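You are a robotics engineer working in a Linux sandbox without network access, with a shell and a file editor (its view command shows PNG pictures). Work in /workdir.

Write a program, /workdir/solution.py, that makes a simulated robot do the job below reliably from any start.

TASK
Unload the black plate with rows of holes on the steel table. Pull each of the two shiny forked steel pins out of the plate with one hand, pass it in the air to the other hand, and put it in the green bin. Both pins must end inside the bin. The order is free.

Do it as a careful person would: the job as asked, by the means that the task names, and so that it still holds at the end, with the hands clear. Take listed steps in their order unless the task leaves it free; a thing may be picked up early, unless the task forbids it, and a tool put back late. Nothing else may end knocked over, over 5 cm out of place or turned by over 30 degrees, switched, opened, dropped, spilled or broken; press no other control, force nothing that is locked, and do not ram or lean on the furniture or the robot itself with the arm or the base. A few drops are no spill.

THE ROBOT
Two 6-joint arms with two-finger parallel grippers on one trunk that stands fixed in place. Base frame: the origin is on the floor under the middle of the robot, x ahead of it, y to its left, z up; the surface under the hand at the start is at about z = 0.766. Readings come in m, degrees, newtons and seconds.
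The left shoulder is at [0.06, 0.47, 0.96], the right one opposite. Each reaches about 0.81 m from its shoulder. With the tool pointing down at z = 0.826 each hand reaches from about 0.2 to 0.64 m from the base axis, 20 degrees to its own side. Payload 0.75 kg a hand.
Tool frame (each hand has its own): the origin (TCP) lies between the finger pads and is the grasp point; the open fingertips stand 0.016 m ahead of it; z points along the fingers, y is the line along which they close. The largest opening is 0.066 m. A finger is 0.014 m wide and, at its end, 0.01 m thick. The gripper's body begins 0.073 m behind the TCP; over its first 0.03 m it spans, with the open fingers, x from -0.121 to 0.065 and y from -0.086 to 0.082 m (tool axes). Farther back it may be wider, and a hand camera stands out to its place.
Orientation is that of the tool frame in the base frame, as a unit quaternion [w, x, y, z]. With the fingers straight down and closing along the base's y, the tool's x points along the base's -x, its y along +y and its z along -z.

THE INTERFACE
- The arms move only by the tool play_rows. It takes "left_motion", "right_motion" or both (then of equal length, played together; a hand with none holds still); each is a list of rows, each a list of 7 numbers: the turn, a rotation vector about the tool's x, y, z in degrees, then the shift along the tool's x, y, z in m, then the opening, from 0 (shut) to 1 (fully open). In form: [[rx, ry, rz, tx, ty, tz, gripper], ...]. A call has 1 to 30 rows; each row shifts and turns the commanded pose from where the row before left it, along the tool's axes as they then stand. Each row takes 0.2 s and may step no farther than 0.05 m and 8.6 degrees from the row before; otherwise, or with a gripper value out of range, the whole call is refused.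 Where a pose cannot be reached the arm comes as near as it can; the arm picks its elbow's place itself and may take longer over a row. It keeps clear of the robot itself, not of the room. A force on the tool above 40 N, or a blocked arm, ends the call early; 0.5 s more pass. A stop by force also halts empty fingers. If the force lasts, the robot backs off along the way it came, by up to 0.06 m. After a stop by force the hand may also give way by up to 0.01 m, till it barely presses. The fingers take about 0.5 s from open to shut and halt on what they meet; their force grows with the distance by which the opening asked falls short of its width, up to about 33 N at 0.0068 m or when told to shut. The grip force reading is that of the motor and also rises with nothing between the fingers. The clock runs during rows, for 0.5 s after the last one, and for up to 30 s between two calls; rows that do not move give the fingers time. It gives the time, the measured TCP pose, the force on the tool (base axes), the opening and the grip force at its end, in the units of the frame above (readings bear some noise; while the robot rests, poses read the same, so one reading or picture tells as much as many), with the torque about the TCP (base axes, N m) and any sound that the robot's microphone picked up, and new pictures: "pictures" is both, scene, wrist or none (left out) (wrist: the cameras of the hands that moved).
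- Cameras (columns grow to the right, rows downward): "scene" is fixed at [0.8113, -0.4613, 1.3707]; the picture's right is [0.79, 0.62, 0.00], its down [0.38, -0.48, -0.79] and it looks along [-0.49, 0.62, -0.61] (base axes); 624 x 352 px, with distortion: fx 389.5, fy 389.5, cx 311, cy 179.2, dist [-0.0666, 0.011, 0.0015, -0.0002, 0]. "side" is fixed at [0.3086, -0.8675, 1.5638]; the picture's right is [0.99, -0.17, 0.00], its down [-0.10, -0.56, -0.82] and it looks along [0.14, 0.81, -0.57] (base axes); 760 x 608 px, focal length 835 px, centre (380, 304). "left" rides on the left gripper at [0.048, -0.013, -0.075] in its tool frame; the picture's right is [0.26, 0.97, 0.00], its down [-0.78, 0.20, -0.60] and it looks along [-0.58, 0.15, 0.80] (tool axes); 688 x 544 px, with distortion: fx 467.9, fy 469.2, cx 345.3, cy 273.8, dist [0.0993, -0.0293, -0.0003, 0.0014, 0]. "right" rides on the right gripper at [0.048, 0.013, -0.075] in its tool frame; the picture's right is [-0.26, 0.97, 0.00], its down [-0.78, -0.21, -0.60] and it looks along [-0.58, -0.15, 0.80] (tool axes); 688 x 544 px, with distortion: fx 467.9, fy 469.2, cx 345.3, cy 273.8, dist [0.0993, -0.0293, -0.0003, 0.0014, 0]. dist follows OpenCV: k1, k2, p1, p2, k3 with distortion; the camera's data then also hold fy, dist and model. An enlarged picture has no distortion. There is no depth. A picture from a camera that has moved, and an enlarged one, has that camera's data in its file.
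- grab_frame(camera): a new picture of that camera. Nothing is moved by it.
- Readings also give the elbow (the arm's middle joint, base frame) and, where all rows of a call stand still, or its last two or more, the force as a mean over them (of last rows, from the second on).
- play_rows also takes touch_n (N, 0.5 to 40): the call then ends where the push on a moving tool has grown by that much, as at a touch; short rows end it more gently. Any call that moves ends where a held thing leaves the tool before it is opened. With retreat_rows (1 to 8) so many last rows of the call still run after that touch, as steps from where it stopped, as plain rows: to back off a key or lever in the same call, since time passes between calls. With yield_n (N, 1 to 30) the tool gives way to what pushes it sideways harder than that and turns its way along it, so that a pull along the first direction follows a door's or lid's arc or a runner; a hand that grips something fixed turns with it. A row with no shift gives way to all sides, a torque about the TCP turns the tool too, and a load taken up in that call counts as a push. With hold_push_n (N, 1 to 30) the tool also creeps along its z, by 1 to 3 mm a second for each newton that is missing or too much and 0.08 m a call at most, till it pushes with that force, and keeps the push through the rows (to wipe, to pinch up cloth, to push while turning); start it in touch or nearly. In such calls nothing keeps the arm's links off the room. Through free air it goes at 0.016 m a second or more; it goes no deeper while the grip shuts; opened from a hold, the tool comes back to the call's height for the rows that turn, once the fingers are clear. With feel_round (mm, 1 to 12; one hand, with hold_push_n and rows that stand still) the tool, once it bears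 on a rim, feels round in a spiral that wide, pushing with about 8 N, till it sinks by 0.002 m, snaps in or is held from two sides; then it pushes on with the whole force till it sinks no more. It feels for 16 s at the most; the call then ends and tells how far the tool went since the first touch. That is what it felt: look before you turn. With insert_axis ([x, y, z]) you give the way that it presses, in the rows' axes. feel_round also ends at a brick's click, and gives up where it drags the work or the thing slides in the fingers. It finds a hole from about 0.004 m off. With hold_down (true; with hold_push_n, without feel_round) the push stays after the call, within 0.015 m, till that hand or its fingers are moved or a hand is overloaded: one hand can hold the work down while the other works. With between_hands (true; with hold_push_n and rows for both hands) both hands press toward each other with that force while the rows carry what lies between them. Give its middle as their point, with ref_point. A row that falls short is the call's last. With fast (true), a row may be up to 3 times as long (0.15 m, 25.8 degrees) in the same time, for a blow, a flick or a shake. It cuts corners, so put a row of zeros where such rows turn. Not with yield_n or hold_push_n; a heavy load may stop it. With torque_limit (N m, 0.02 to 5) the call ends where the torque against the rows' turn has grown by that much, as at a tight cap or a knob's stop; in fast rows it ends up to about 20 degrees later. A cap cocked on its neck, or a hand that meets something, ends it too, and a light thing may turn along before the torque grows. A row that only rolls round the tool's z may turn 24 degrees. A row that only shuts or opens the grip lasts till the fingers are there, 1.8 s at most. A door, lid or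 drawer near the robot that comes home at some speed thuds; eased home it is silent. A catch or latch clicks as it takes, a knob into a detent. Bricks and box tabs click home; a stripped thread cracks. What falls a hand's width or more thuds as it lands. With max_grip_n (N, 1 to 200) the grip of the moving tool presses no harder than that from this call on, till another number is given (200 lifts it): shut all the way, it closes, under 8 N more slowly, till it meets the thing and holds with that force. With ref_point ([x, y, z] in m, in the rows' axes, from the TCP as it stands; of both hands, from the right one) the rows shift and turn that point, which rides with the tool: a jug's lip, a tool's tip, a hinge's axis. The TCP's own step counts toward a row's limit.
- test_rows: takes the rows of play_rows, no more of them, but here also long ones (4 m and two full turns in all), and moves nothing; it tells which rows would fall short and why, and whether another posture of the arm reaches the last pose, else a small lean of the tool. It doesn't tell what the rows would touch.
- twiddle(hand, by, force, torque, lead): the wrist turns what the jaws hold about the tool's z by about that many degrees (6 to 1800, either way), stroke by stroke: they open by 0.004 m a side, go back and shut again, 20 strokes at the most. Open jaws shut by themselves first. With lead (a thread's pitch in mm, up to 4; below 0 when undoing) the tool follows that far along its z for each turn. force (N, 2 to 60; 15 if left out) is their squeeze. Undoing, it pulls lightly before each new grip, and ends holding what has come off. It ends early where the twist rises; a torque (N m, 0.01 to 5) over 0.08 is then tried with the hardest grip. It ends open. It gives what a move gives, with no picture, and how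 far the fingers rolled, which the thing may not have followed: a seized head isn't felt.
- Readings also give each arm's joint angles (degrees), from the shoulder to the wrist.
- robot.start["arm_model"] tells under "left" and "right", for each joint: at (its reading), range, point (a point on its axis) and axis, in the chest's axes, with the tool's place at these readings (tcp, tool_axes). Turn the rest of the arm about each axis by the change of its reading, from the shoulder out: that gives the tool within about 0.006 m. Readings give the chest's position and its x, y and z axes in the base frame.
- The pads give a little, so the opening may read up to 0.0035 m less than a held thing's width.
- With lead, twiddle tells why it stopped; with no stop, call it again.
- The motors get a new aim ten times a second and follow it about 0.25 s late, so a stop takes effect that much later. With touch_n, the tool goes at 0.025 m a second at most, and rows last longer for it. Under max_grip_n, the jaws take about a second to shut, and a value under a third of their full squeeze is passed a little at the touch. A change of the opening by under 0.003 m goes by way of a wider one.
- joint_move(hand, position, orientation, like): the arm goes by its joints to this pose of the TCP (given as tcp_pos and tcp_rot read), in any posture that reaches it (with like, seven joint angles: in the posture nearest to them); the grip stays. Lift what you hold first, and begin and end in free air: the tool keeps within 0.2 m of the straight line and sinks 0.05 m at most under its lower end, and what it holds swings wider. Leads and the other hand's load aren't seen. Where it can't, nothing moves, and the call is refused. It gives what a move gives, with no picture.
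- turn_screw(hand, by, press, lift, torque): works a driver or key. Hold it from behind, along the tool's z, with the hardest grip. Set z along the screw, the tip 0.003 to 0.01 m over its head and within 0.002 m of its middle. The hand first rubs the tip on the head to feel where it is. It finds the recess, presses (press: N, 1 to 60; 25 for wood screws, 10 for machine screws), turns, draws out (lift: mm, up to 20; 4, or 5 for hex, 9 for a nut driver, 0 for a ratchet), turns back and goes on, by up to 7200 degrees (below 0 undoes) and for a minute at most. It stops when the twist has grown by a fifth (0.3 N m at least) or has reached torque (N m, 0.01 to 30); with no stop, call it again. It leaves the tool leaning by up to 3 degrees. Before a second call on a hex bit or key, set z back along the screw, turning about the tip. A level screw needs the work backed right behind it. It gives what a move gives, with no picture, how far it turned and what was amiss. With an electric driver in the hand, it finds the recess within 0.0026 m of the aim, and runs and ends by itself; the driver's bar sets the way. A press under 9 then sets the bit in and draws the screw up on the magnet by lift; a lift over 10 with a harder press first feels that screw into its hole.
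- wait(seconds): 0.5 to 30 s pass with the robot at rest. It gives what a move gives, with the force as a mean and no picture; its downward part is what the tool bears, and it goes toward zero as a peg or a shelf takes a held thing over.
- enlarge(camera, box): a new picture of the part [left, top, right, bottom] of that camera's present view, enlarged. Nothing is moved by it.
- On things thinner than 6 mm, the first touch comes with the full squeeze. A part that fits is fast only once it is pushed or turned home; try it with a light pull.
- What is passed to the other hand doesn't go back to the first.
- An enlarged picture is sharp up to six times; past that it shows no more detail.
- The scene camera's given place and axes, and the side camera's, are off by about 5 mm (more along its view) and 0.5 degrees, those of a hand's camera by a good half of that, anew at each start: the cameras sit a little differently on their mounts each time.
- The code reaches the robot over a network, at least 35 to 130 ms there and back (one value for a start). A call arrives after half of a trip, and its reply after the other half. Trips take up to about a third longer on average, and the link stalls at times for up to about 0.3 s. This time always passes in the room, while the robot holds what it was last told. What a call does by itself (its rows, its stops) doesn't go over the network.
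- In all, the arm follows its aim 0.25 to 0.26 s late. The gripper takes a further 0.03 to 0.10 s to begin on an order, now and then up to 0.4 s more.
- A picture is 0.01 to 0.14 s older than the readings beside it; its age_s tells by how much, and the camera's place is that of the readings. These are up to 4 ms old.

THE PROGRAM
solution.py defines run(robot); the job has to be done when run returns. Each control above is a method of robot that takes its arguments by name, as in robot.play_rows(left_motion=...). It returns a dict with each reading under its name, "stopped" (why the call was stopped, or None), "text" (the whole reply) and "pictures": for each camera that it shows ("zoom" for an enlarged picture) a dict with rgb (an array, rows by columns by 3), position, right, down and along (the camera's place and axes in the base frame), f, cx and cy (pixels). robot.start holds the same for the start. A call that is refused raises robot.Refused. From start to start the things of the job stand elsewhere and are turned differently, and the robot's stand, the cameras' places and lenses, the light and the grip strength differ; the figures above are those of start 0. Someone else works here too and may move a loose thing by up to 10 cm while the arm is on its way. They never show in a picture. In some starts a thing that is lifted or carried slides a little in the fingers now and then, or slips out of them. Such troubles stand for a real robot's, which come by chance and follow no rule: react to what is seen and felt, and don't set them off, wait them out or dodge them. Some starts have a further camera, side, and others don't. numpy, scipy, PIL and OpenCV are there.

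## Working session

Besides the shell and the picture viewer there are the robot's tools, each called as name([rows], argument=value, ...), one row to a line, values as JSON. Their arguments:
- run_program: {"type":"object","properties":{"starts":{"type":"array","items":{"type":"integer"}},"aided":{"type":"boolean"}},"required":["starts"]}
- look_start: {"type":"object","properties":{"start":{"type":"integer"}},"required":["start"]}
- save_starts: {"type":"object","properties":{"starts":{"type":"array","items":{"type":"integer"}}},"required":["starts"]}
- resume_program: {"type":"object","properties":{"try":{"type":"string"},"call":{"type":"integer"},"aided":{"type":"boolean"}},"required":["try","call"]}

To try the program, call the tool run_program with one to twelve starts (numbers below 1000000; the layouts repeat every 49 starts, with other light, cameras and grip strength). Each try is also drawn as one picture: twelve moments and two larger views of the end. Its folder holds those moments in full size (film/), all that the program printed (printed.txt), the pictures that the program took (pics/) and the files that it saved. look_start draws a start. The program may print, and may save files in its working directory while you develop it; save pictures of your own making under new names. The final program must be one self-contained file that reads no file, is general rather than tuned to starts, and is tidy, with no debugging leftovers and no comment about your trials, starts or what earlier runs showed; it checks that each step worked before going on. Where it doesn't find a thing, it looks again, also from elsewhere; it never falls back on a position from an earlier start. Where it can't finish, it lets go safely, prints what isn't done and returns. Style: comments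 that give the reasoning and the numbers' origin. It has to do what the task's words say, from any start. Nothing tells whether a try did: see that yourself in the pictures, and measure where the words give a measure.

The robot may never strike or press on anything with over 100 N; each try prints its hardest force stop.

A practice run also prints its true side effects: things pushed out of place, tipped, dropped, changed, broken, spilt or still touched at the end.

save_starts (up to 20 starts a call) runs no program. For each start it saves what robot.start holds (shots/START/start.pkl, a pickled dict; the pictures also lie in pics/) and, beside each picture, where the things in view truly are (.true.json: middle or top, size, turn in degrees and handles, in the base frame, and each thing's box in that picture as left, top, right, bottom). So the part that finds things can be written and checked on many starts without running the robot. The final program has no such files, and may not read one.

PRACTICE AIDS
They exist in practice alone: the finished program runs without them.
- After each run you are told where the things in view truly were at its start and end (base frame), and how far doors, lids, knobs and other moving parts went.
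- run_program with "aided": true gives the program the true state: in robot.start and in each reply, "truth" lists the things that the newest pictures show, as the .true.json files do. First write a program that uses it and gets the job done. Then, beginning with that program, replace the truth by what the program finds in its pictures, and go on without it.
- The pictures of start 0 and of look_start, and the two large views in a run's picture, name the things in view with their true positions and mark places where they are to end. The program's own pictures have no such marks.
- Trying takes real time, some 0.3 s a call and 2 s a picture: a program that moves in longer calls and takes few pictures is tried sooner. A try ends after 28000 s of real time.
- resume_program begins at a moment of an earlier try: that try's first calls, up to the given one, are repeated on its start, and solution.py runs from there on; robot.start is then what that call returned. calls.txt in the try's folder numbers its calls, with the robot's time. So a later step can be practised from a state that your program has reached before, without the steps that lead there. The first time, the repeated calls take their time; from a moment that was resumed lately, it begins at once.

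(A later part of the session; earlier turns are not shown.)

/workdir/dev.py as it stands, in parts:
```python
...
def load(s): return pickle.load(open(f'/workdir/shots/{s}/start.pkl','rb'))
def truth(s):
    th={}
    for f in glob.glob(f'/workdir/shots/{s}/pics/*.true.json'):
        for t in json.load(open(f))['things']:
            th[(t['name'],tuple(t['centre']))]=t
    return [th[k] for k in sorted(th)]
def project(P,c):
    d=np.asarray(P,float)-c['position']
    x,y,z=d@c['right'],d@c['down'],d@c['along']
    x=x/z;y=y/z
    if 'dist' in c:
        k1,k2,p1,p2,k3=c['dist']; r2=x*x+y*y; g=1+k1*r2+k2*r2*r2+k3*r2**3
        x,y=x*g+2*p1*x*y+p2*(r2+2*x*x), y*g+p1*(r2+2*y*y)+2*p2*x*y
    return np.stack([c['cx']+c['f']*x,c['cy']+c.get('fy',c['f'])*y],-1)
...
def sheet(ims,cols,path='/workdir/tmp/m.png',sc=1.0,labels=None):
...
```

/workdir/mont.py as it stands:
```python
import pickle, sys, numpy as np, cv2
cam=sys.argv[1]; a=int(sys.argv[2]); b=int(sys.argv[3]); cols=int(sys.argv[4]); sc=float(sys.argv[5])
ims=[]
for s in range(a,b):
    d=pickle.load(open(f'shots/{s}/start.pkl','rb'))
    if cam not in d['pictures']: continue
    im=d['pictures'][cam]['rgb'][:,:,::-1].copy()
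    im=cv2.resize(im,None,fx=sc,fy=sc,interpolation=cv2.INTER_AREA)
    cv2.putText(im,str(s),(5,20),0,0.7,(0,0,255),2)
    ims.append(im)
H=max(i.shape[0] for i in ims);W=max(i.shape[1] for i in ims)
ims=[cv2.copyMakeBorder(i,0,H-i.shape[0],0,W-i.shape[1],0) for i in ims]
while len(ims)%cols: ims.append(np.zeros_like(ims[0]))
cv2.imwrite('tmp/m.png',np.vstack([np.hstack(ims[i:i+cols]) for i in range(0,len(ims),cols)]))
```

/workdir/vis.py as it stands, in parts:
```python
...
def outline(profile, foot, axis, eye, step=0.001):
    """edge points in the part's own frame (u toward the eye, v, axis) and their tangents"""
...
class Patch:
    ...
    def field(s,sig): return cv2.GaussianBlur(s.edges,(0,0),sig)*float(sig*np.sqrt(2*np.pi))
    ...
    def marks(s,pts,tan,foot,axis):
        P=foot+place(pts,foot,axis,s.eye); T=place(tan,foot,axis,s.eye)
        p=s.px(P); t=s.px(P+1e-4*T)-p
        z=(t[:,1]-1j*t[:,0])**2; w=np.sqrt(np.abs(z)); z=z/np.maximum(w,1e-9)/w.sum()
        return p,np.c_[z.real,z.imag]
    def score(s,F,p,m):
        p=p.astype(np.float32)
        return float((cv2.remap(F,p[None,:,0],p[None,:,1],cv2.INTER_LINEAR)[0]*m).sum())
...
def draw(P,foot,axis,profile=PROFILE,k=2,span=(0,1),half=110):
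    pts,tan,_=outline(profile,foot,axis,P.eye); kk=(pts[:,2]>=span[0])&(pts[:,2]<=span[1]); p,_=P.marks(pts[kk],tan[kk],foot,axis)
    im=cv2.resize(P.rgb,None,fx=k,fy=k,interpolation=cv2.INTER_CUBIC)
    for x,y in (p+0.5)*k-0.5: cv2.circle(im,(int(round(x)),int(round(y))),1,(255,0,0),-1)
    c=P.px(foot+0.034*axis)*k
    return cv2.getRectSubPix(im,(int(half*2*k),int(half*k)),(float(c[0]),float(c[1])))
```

View /workdir/tmp/m.png

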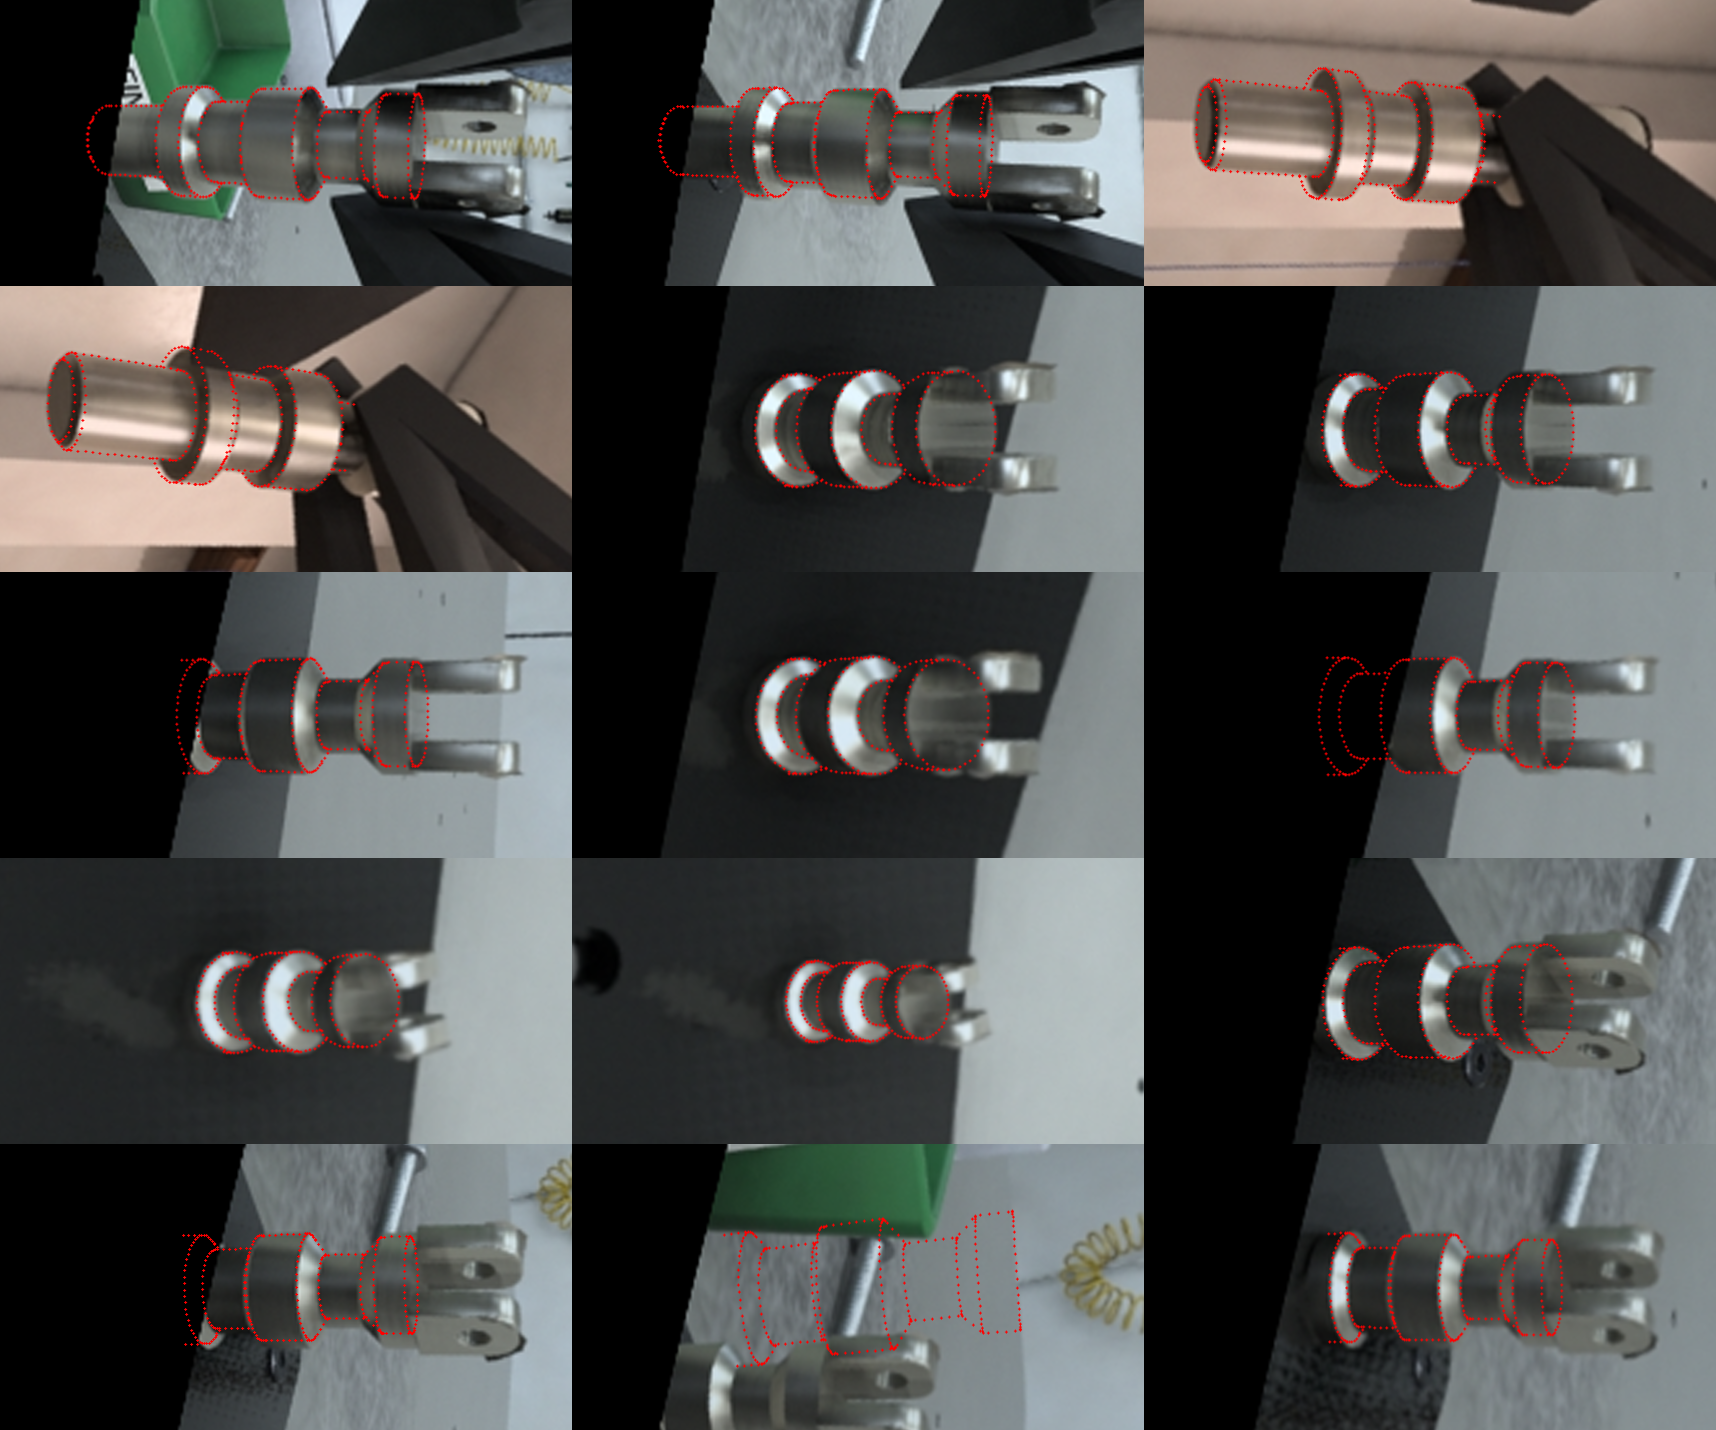

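```bash
cd /workdir; cat > t2.py <<'E'
from dev import *; from vis import *; import vis
fits=pickle.load(open('tmp/fits.pkl','rb')); del fits[13]
def prof(v):
    ch,rs,h1,h2,h3,r1,h4,h5,r2,h6,h7,r3,h8,h9,r4,h10=v
    return np.array([(0,0),(0,rs-ch),(ch,rs),(h1,rs),(h1,9),(h2,9),(h3,r1),(h4,r1),(h5,r2),(h6,r2),(h7,r3),(h8,r3),(h9,r4),(h10,r4),(h10,0)])/1000
v=np.array([1,6,16,20,22,6.5,29,30,8.5,38,40.5,5,47,49.5,7.5,54.])
Ps=[Patch(c,f+0.034*a,a,0.05,max(0.0002,0.8*np.linalg.norm(f+0.034*a-c['position'])/c['f'])) for c,f,a,s in fits]
poses=[(f,a) for c,f,a,s in fits]
def sc(i,F,pr,f,a):
    pts,tan,_=outline(pr,f,a,Ps[i].eye); s=fits[i][3]; k=(pts[:,2]>=s[0])&(pts[:,2]<=s[1])
    return Ps[i].score(F,*Ps[i].marks(pts[k],tan[k],f,a))
for it,sig in enumerate((2.5,2.5,2,2,1.5,1.5,1.2,1.2)):
    Fs=[P.field(sig) for P in Ps]; pr=prof(v)
    for i,P in enumerate(Ps):
        f,a=poses[i]; m=f+0.034*a; pts,tan,_=outline(pr,f,a,P.eye); s=fits[i][3]; k=(pts[:,2]>=s[0])&(pts[:,2]<=s[1]); pts,tan=pts[k],tan[k]
        def pose(x):
            aa=Rotation.from_rotvec((x[3]*P.w+2*x[4]*P.v)*0.01).apply(a); return m+(x[0]*P.u+x[1]*P.v)*0.0003+x[2]*P.w*P.dist*0.01-0.034*aa,aa
        o=minimize(lambda x:-P.score(Fs[i],*P.marks(pts,tan,*pose(x))),np.zeros(5),method='Nelder-Mead',options=dict(initial_simplex=np.vstack([np.zeros(5),np.eye(5)*1.5]),xatol=0.03,fatol=1e-4))
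        poses[i]=pose(o.x)
    tot=lambda v:np.mean([sc(i,Fs[i],prof(v),*poses[i]) for i in range(len(Ps))])
    for j in range(len(v)):
        ds=np.array([-0.6,-0.3,-0.1,0,0.1,0.3,0.6])*(1 if it<4 else 0.5)
        v[j]+=ds[np.argmax([tot(v+d*np.eye(len(v))[j]) for d in ds])]
    print(sig,round(tot(v),3),np.round(v,2).tolist())
sheet([draw(Ps[i],*poses[i],profile=prof(v),k=1.8,half=200) for i in (0,2,5,6)],2)
for i in range(len(Ps)): print(np.round(poses[i][0],4),np.round(poses[i][1],3),round(sc(i,Fs[i],prof(v),*poses[i]),2))
E
time python3 t2.py
```

```text
2.5 0.647 [0.4, 5.7, 16.3, 20.3, 22.1, 6.6, 29.1, 30.0, 8.5, 38.0, 40.2, 5.3, 46.7, 49.2, 7.5, 54.3]
2.5 0.662 [-0.2, 5.8, 16.4, 20.4, 22.1, 6.6, 29.1, 30.0, 8.5, 37.9, 40.2, 5.4, 46.6, 49.1, 7.6, 54.4]
2 0.65 [-0.1, 5.8, 16.4, 20.4, 22.1, 6.6, 29.1, 30.0, 8.5, 37.9, 40.3, 5.5, 46.5, 49.1, 7.7, 54.4]
2 0.652 [-0.1, 5.8, 16.4, 20.4, 22.1, 6.6, 29.1, 30.0, 8.5, 37.9, 40.3, 5.5, 46.4, 49.1, 7.7, 54.3]
1.5 0.621 [-0.05, 5.8, 16.45, 20.4, 22.1, 6.6, 29.05, 30.05, 8.55, 37.95, 40.25, 5.5, 46.35, 49.1, 7.75, 54.25]
1.5 0.624 [-0.05, 5.8, 16.45, 20.4, 22.1, 6.6, 28.9, 30.05, 8.6, 37.95, 40.25, 5.5, 46.3, 49.1, 7.9, 54.25]
1.2 0.596 [-0.2, 5.85, 16.45, 20.45, 22.15, 6.65, 28.9, 30.2, 8.65, 37.95, 40.2, 5.5, 46.15, 49.25, 8.05, 54.25]
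1.2 0.603 [-0.15, 5.9, 16.45, 20.5, 22.1, 6.65, 28.85, 30.25, 8.7, 37.95, 40.2, 5.5, 46.15, 49.25, 8.2, 54.25]
[ 0.3848 -0.0562  0.8744] [-0.025 -0.069  0.997] 0.53
[0.5571 0.0074 0.7833] [-0.016 -0.06   0.998] 0.5
[ 0.4139 -0.0374  0.8673] [ 0.06  -0.041  0.997] 0.74
[ 0.4107 -0.0389  0.8687] [ 0.057 -0.035  0.998] 0.65
[ 0.5562 -0.1781  0.7536] [-0.044 -0.022  0.999] 0.71
[ 0.556  -0.1766  0.7525] [-0.04  -0.025  0.999] 0.7
[ 0.554  -0.1744  0.7525] [-0.018 -0.018  1.   ] 0.58
[ 0.5565 -0.179   0.7556] [-0.051 -0.02   0.999] 0.67
[ 0.554  -0.173   0.7534] [-0.033 -0.029  0.999] 0.41
[ 0.5587 -0.1834  0.756 ] [-0.059  0.001  0.998] 0.66
[ 0.5605 -0.1845  0.7564] [-0.066 -0.003  0.998] 0.62
[0.5545 0.0086 0.7528] [-0.038 -0.039  0.998] 0.64
[0.5529 0.0103 0.7518] [-0.004 -0.015  1.   ] 0.45
[0.5542 0.0135 0.7509] [ 0.019 -0.008  1.   ] 0.57
real	1m21.288s
user	1m21.248s
sys	0m0.196s
```

View /workdir/tmp/m.png

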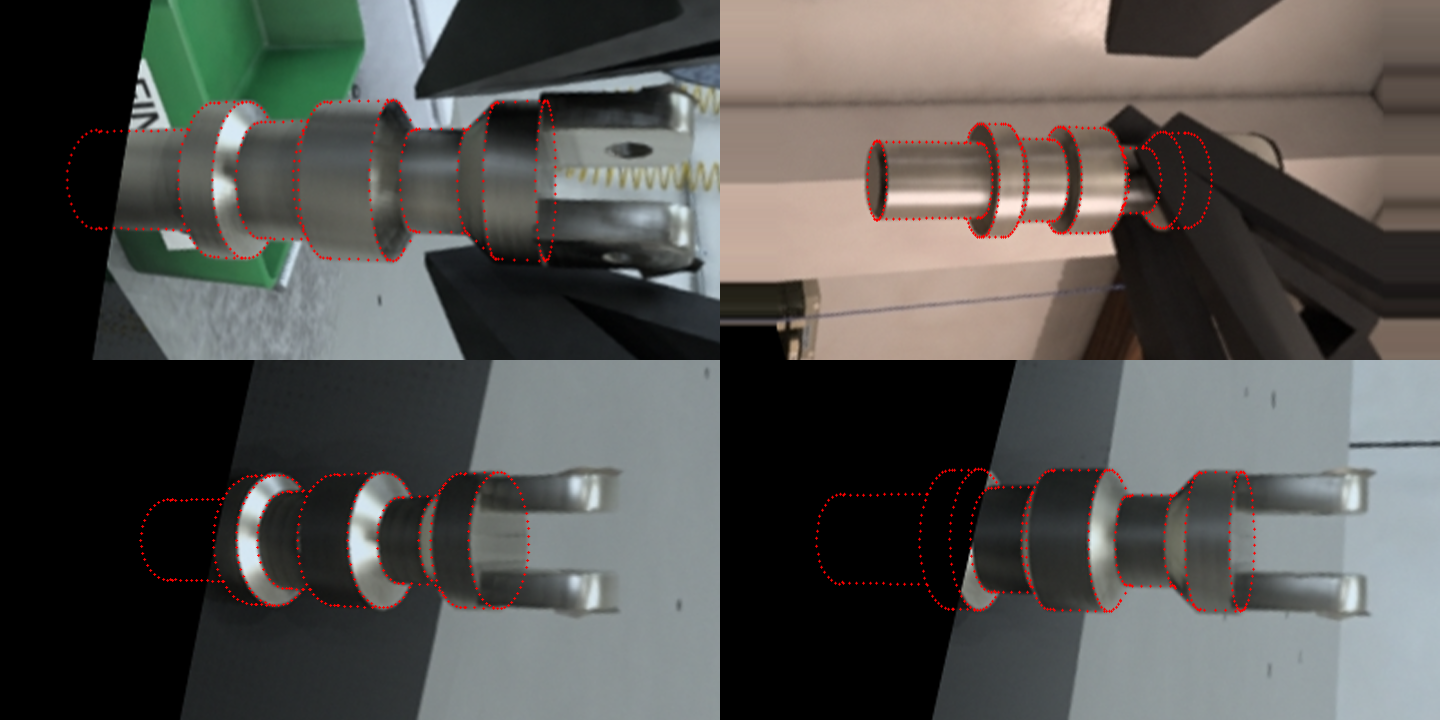

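```bash
cd /workdir; cat > t3.py <<'E'
from dev import *
def plane(c,o,a,b,na,nb,res):
    A,B=np.meshgrid(np.arange(na)*res,np.arange(nb)*res)
    uv=project(np.array(o)+A[...,None]*a+B[...,None]*b,c).astype(np.float32)
    im=cv2.remap(c['rgb'],uv[...,0],uv[...,1],cv2.INTER_CUBIC)
    k=int(round(0.05/res)); im[::k,:]=(255,255,0); im[:,::k]=(255,255,0); return im
ims=[];lab=[]
for s,cam in ((1,'scene'),(16,'scene'),(12,'scene')):
    d=load(s); ims.append(plane(d['pictures'][cam],[0.535,0.1,1.15],np.array([0,1,0]),np.array([0,0,-1]),640,560,0.000625)); lab.append(f'{s} y from .1, z from 1.15')
for s,cam in ((0,'side'),(3,'side')):
    d=load(s); ims.append(plane(d['pictures'][cam],[0.335,0.26,1.15],np.array([1,0,0]),np.array([0,0,-1]),640,560,0.000625)); lab.append(f'{s} x from .335')
d=load(0); ims.append(plane(d['pictures']['side'],[0.15,0.55,0.75],np.array([1,0,0]),np.array([0,-1,0]),640,560,0.001)); lab.append('x from .15, y from .55, z .75')
sheet(ims,3,labels=lab)
E
python3 t3.py
```

```text
(no output)
```

View /workdir/tmp/m.png

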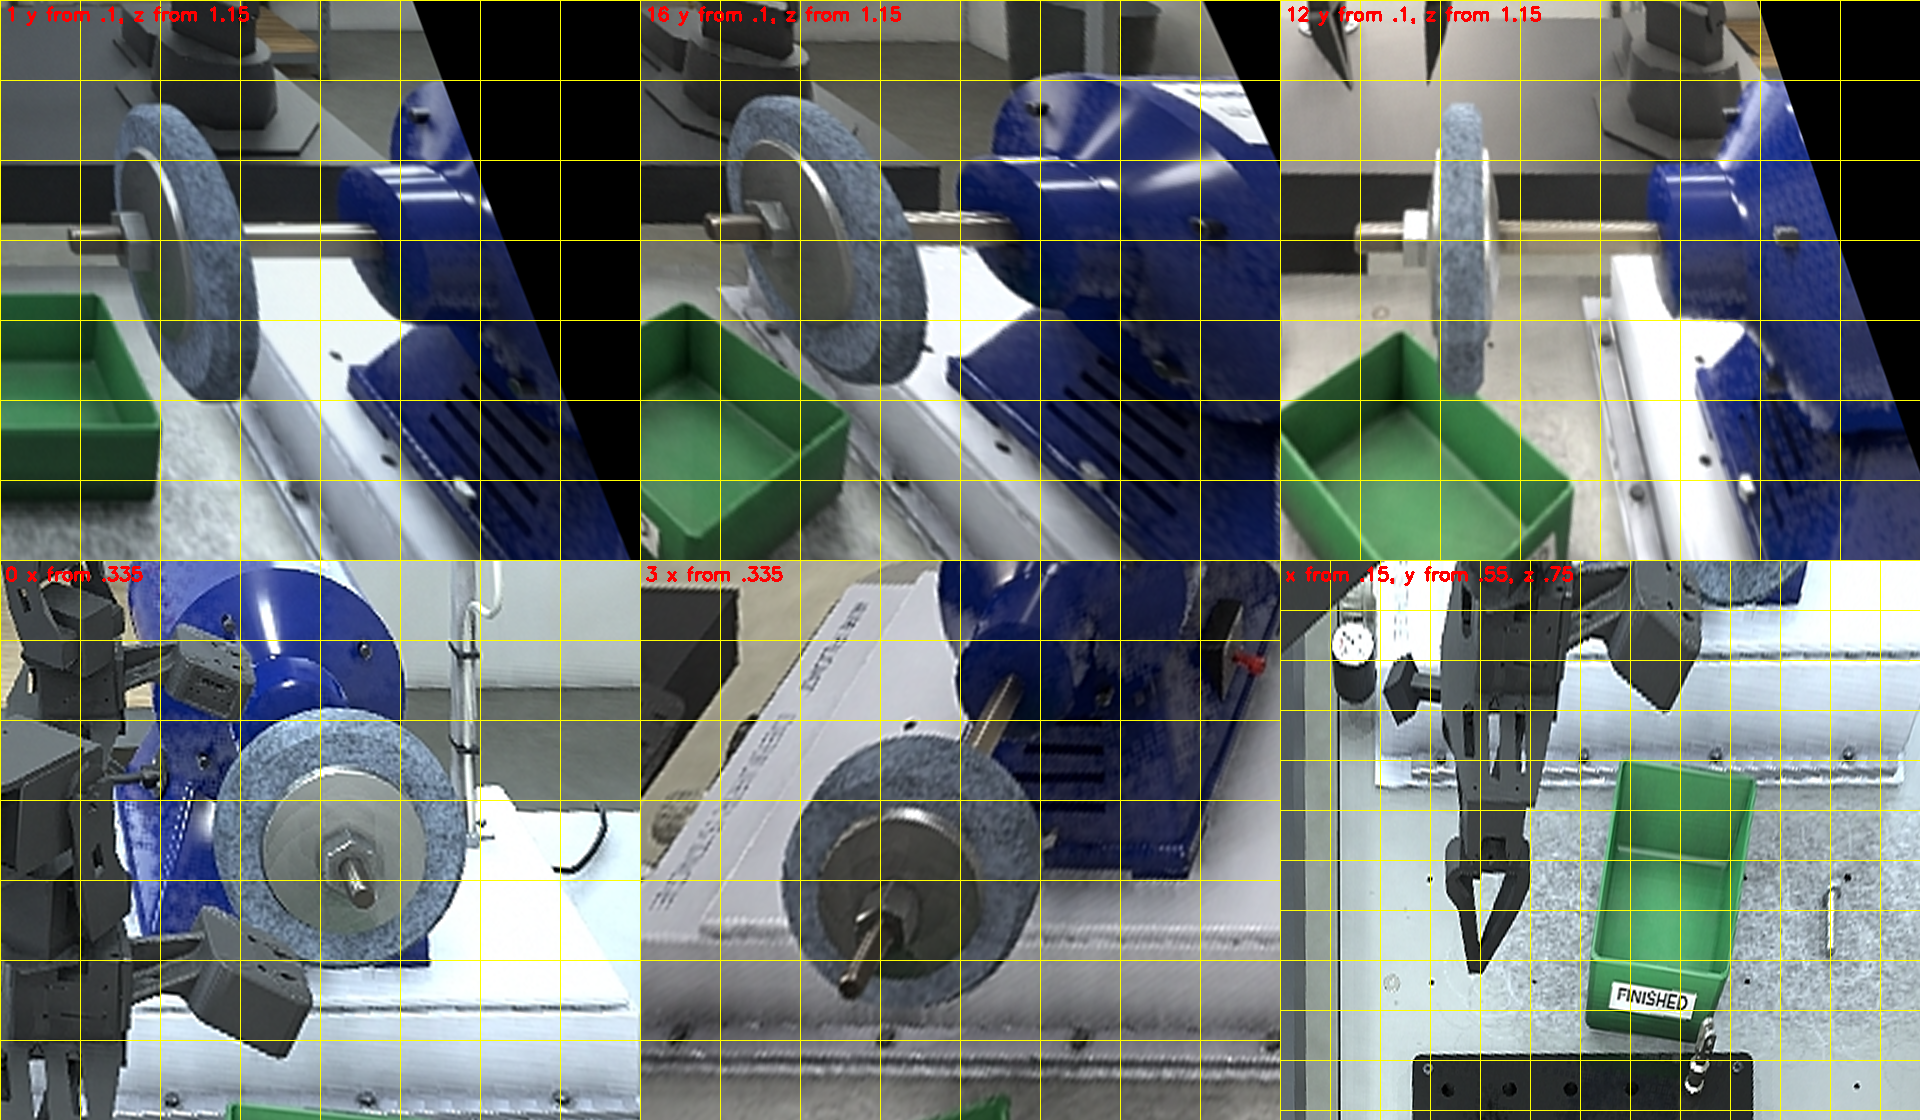

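```bash
cd /workdir; python3 mont.py scene 12 48 6 0.52
```

```text
(no output)
```

View /workdir/tmp/m.png

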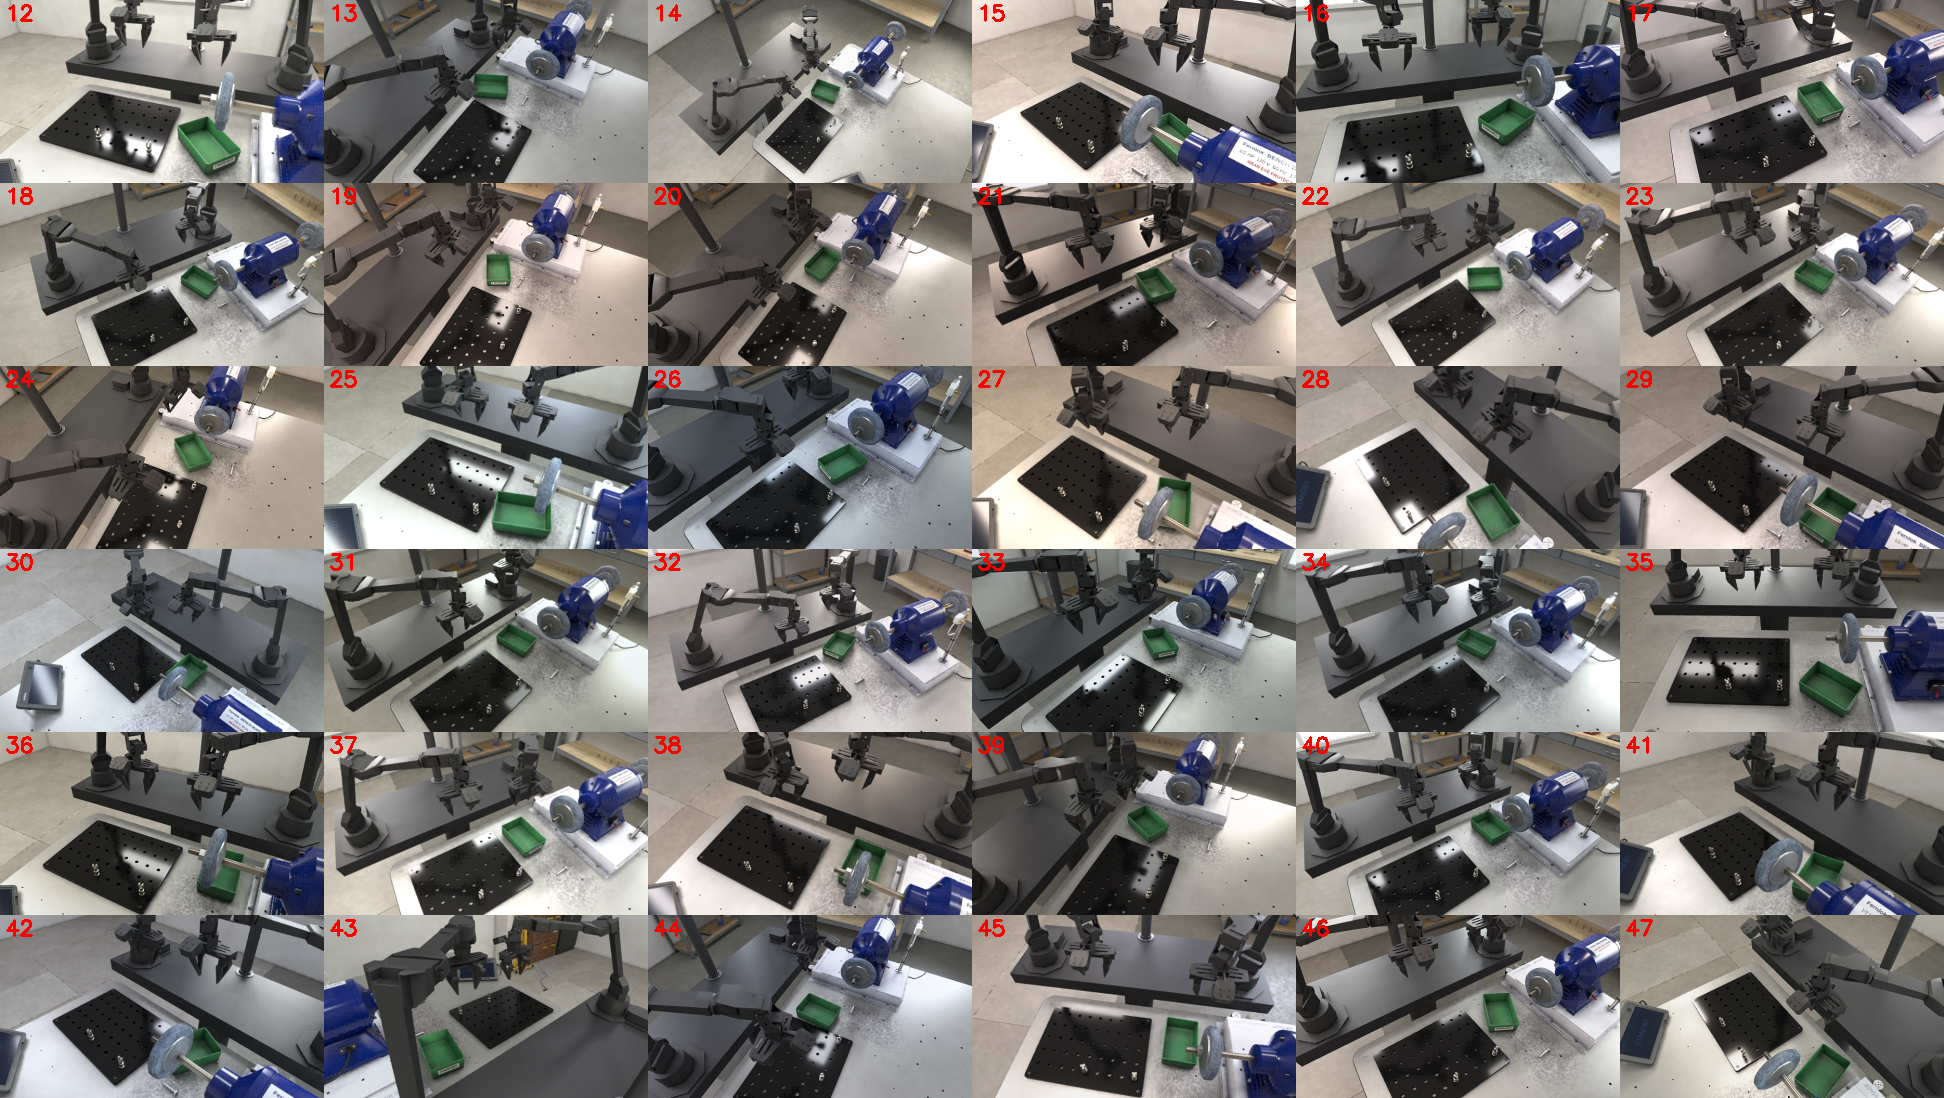

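save_starts(starts=[49,50,51,52,53,54,55,56,57,58,59,60,61,62,63,64,65,66,67,68])

```text
shots/49: start.pkl, pics/000_scene.true.json, pics/000_right.true.json, pics/000_left.true.json, pics/000_side.true.json
shots/50: start.pkl, pics/000_scene.true.json, pics/000_right.true.json, pics/000_left.true.json, pics/000_side.true.json
shots/51: start.pkl, pics/000_scene.true.json, pics/000_right.true.json, pics/000_left.true.json, pics/000_side.true.json
shots/52: start.pkl, pics/000_scene.true.json, pics/000_right.true.json, pics/000_left.true.json, pics/000_side.true.json
shots/53: start.pkl, pics/000_scene.true.json, pics/000_right.true.json, pics/000_left.true.json, pics/000_side.true.json
shots/54: start.pkl, pics/000_scene.true.json, pics/000_right.true.json, pics/000_left.true.json, pics/000_side.true.json
shots/55: start.pkl, pics/000_scene.true.json, pics/000_right.true.json, pics/000_left.true.json, pics/000_side.true.json
shots/56: start.pkl, pics/000_scene.true.json, pics/000_right.true.json, pics/000_left.true.json, pics/000_side.true.json
shots/57: start.pkl, pics/000_scene.true.json, pics/000_right.true.json, pics/000_left.true.json, pics/000_side.true.json
shots/58: start.pkl, pics/000_scene.true.json, pics/000_right.true.json, pics/000_left.true.json, pics/000_side.true.json
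shots/59: start.pkl, pics/000_scene.true.json, pics/000_right.true.json, pics/000_left.true.json, pics/000_side.true.json
shots/60: start.pkl, pics/000_scene.true.json, pics/000_right.true.json, pics/000_left.true.json, pics/000_side.true.json
shots/61: start.pkl, pics/000_scene.true.json, pics/000_right.true.json, pics/000_left.true.json, pics/000_side.true.json
shots/62: start.pkl, pics/000_scene.true.json, pics/000_right.true.json, pics/000_left.true.json, pics/000_side.true.json
shots/63: start.pkl, pics/000_scene.true.json, pics/000_right.true.json, pics/000_left.true.json, pics/000_side.true.json
shots/64: start.pkl, pics/000_scene.true.json, pics/000_right.true.json, pics/000_left.true.json, pics/000_side.true.json
shots/65: start.pkl, pics/000_scene.true.json, pics/000_right.true.json, pics/000_left.true.json, pics/000_side.true.json
shots/66: start.pkl, pics/000_scene.true.json, pics/000_right.true.json, pics/000_left.true.json, pics/000_side.true.json
shots/67: start.pkl, pics/000_scene.true.json, pics/000_right.true.json, pics/000_left.true.json, pics/000_side.true.json
shots/68: start.pkl, pics/000_scene.true.json, pics/000_right.true.json, pics/000_left.true.json, pics/000_side.true.json
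```

```bash
cd /workdir; python3 -c "
from dev import *
for s in (0,49,1,50,2,51,15,64):
    d=load(s); print(s,list(d['pictures']),d['left_tcp_pos'],d['pictures']['scene']['position'],d['pictures']['scene']['f'],d['pictures']['right']['f'],d['pictures']['right']['rgb'].shape,d['pictures']['side']['position'],[(t['centre'],t['yaw']) for t in truth(s) if 'bin' in t['name']])
ims=[];lab=[]
for s in range(49,61):
    c=load(s)['pictures']['left']; ims.append(c['rgb']); lab.append(s)
sheet(ims,6,sc=0.45,labels=lab)
"
```

```text
0 ['scene', 'right', 'left', 'side'] [0.3696, 0.1955, 0.9961] [ 0.8113 -0.4613  1.3707] 389.5 467.9 (544, 688, 3) [ 0.3086 -0.8675  1.5638] [([0.525, 0.162, 0.78], -9.0)]
49 ['scene', 'right', 'left', 'side'] [0.3702, 0.195, 1.0167] [ 1.0741 -0.7171  2.0844] 449.2 467.9 (544, 688, 3) [ 0.7556 -0.339   1.5204] [([0.525, 0.162, 0.78], -9.0)]
1 ['scene', 'right', 'left', 'side'] [0.2657, 0.1164, 1.0721] [ 1.0318 -0.0201  1.3468] 445.9 467.9 (544, 688, 3) [ 0.9712 -0.6804  1.5961] [([0.388, 0.145, 0.78], 0.0)]
50 ['scene', 'right', 'left', 'side'] [0.3273, 0.1352, 1.0203] [ 0.7317 -0.3445  1.5376] 347.5 467.9 (544, 688, 3) [0.7214 0.403  1.5376] [([0.388, 0.145, 0.78], 0.0)]
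2 ['scene', 'right', 'left', 'side'] [0.2786, 0.0826, 1.0559] [ 0.8568 -0.4785  1.3499] 379.4 467.9 (544, 688, 3) [ 1.2443 -0.8104  1.9254] [([0.385, 0.084, 0.78], 90.0)]
51 ['scene', 'right', 'left', 'side'] [0.2845, 0.0556, 1.0532] [0.9484 0.0023 1.4455] 449.2 467.9 (544, 688, 3) [ 1.0157 -0.6093  1.666 ] [([0.385, 0.084, 0.78], 90.0)]
15 ['scene', 'right', 'left', 'side'] [0.3252, 0.1411, 1.0609] [0.8815 0.4736 1.3908] 449.2 467.9 (544, 688, 3) [ 0.1799 -0.9353  1.574 ] [([0.325, 0.191, 0.78], -14.0)]
64 ['scene', 'right', 'left', 'side'] [0.2627, 0.1236, 1.0807] [ 0.7926 -0.4734  1.3801] 359.8 467.9 (544, 688, 3) [1.2463 0.8818 1.9245] [([0.325, 0.191, 0.78], -14.0)]
```

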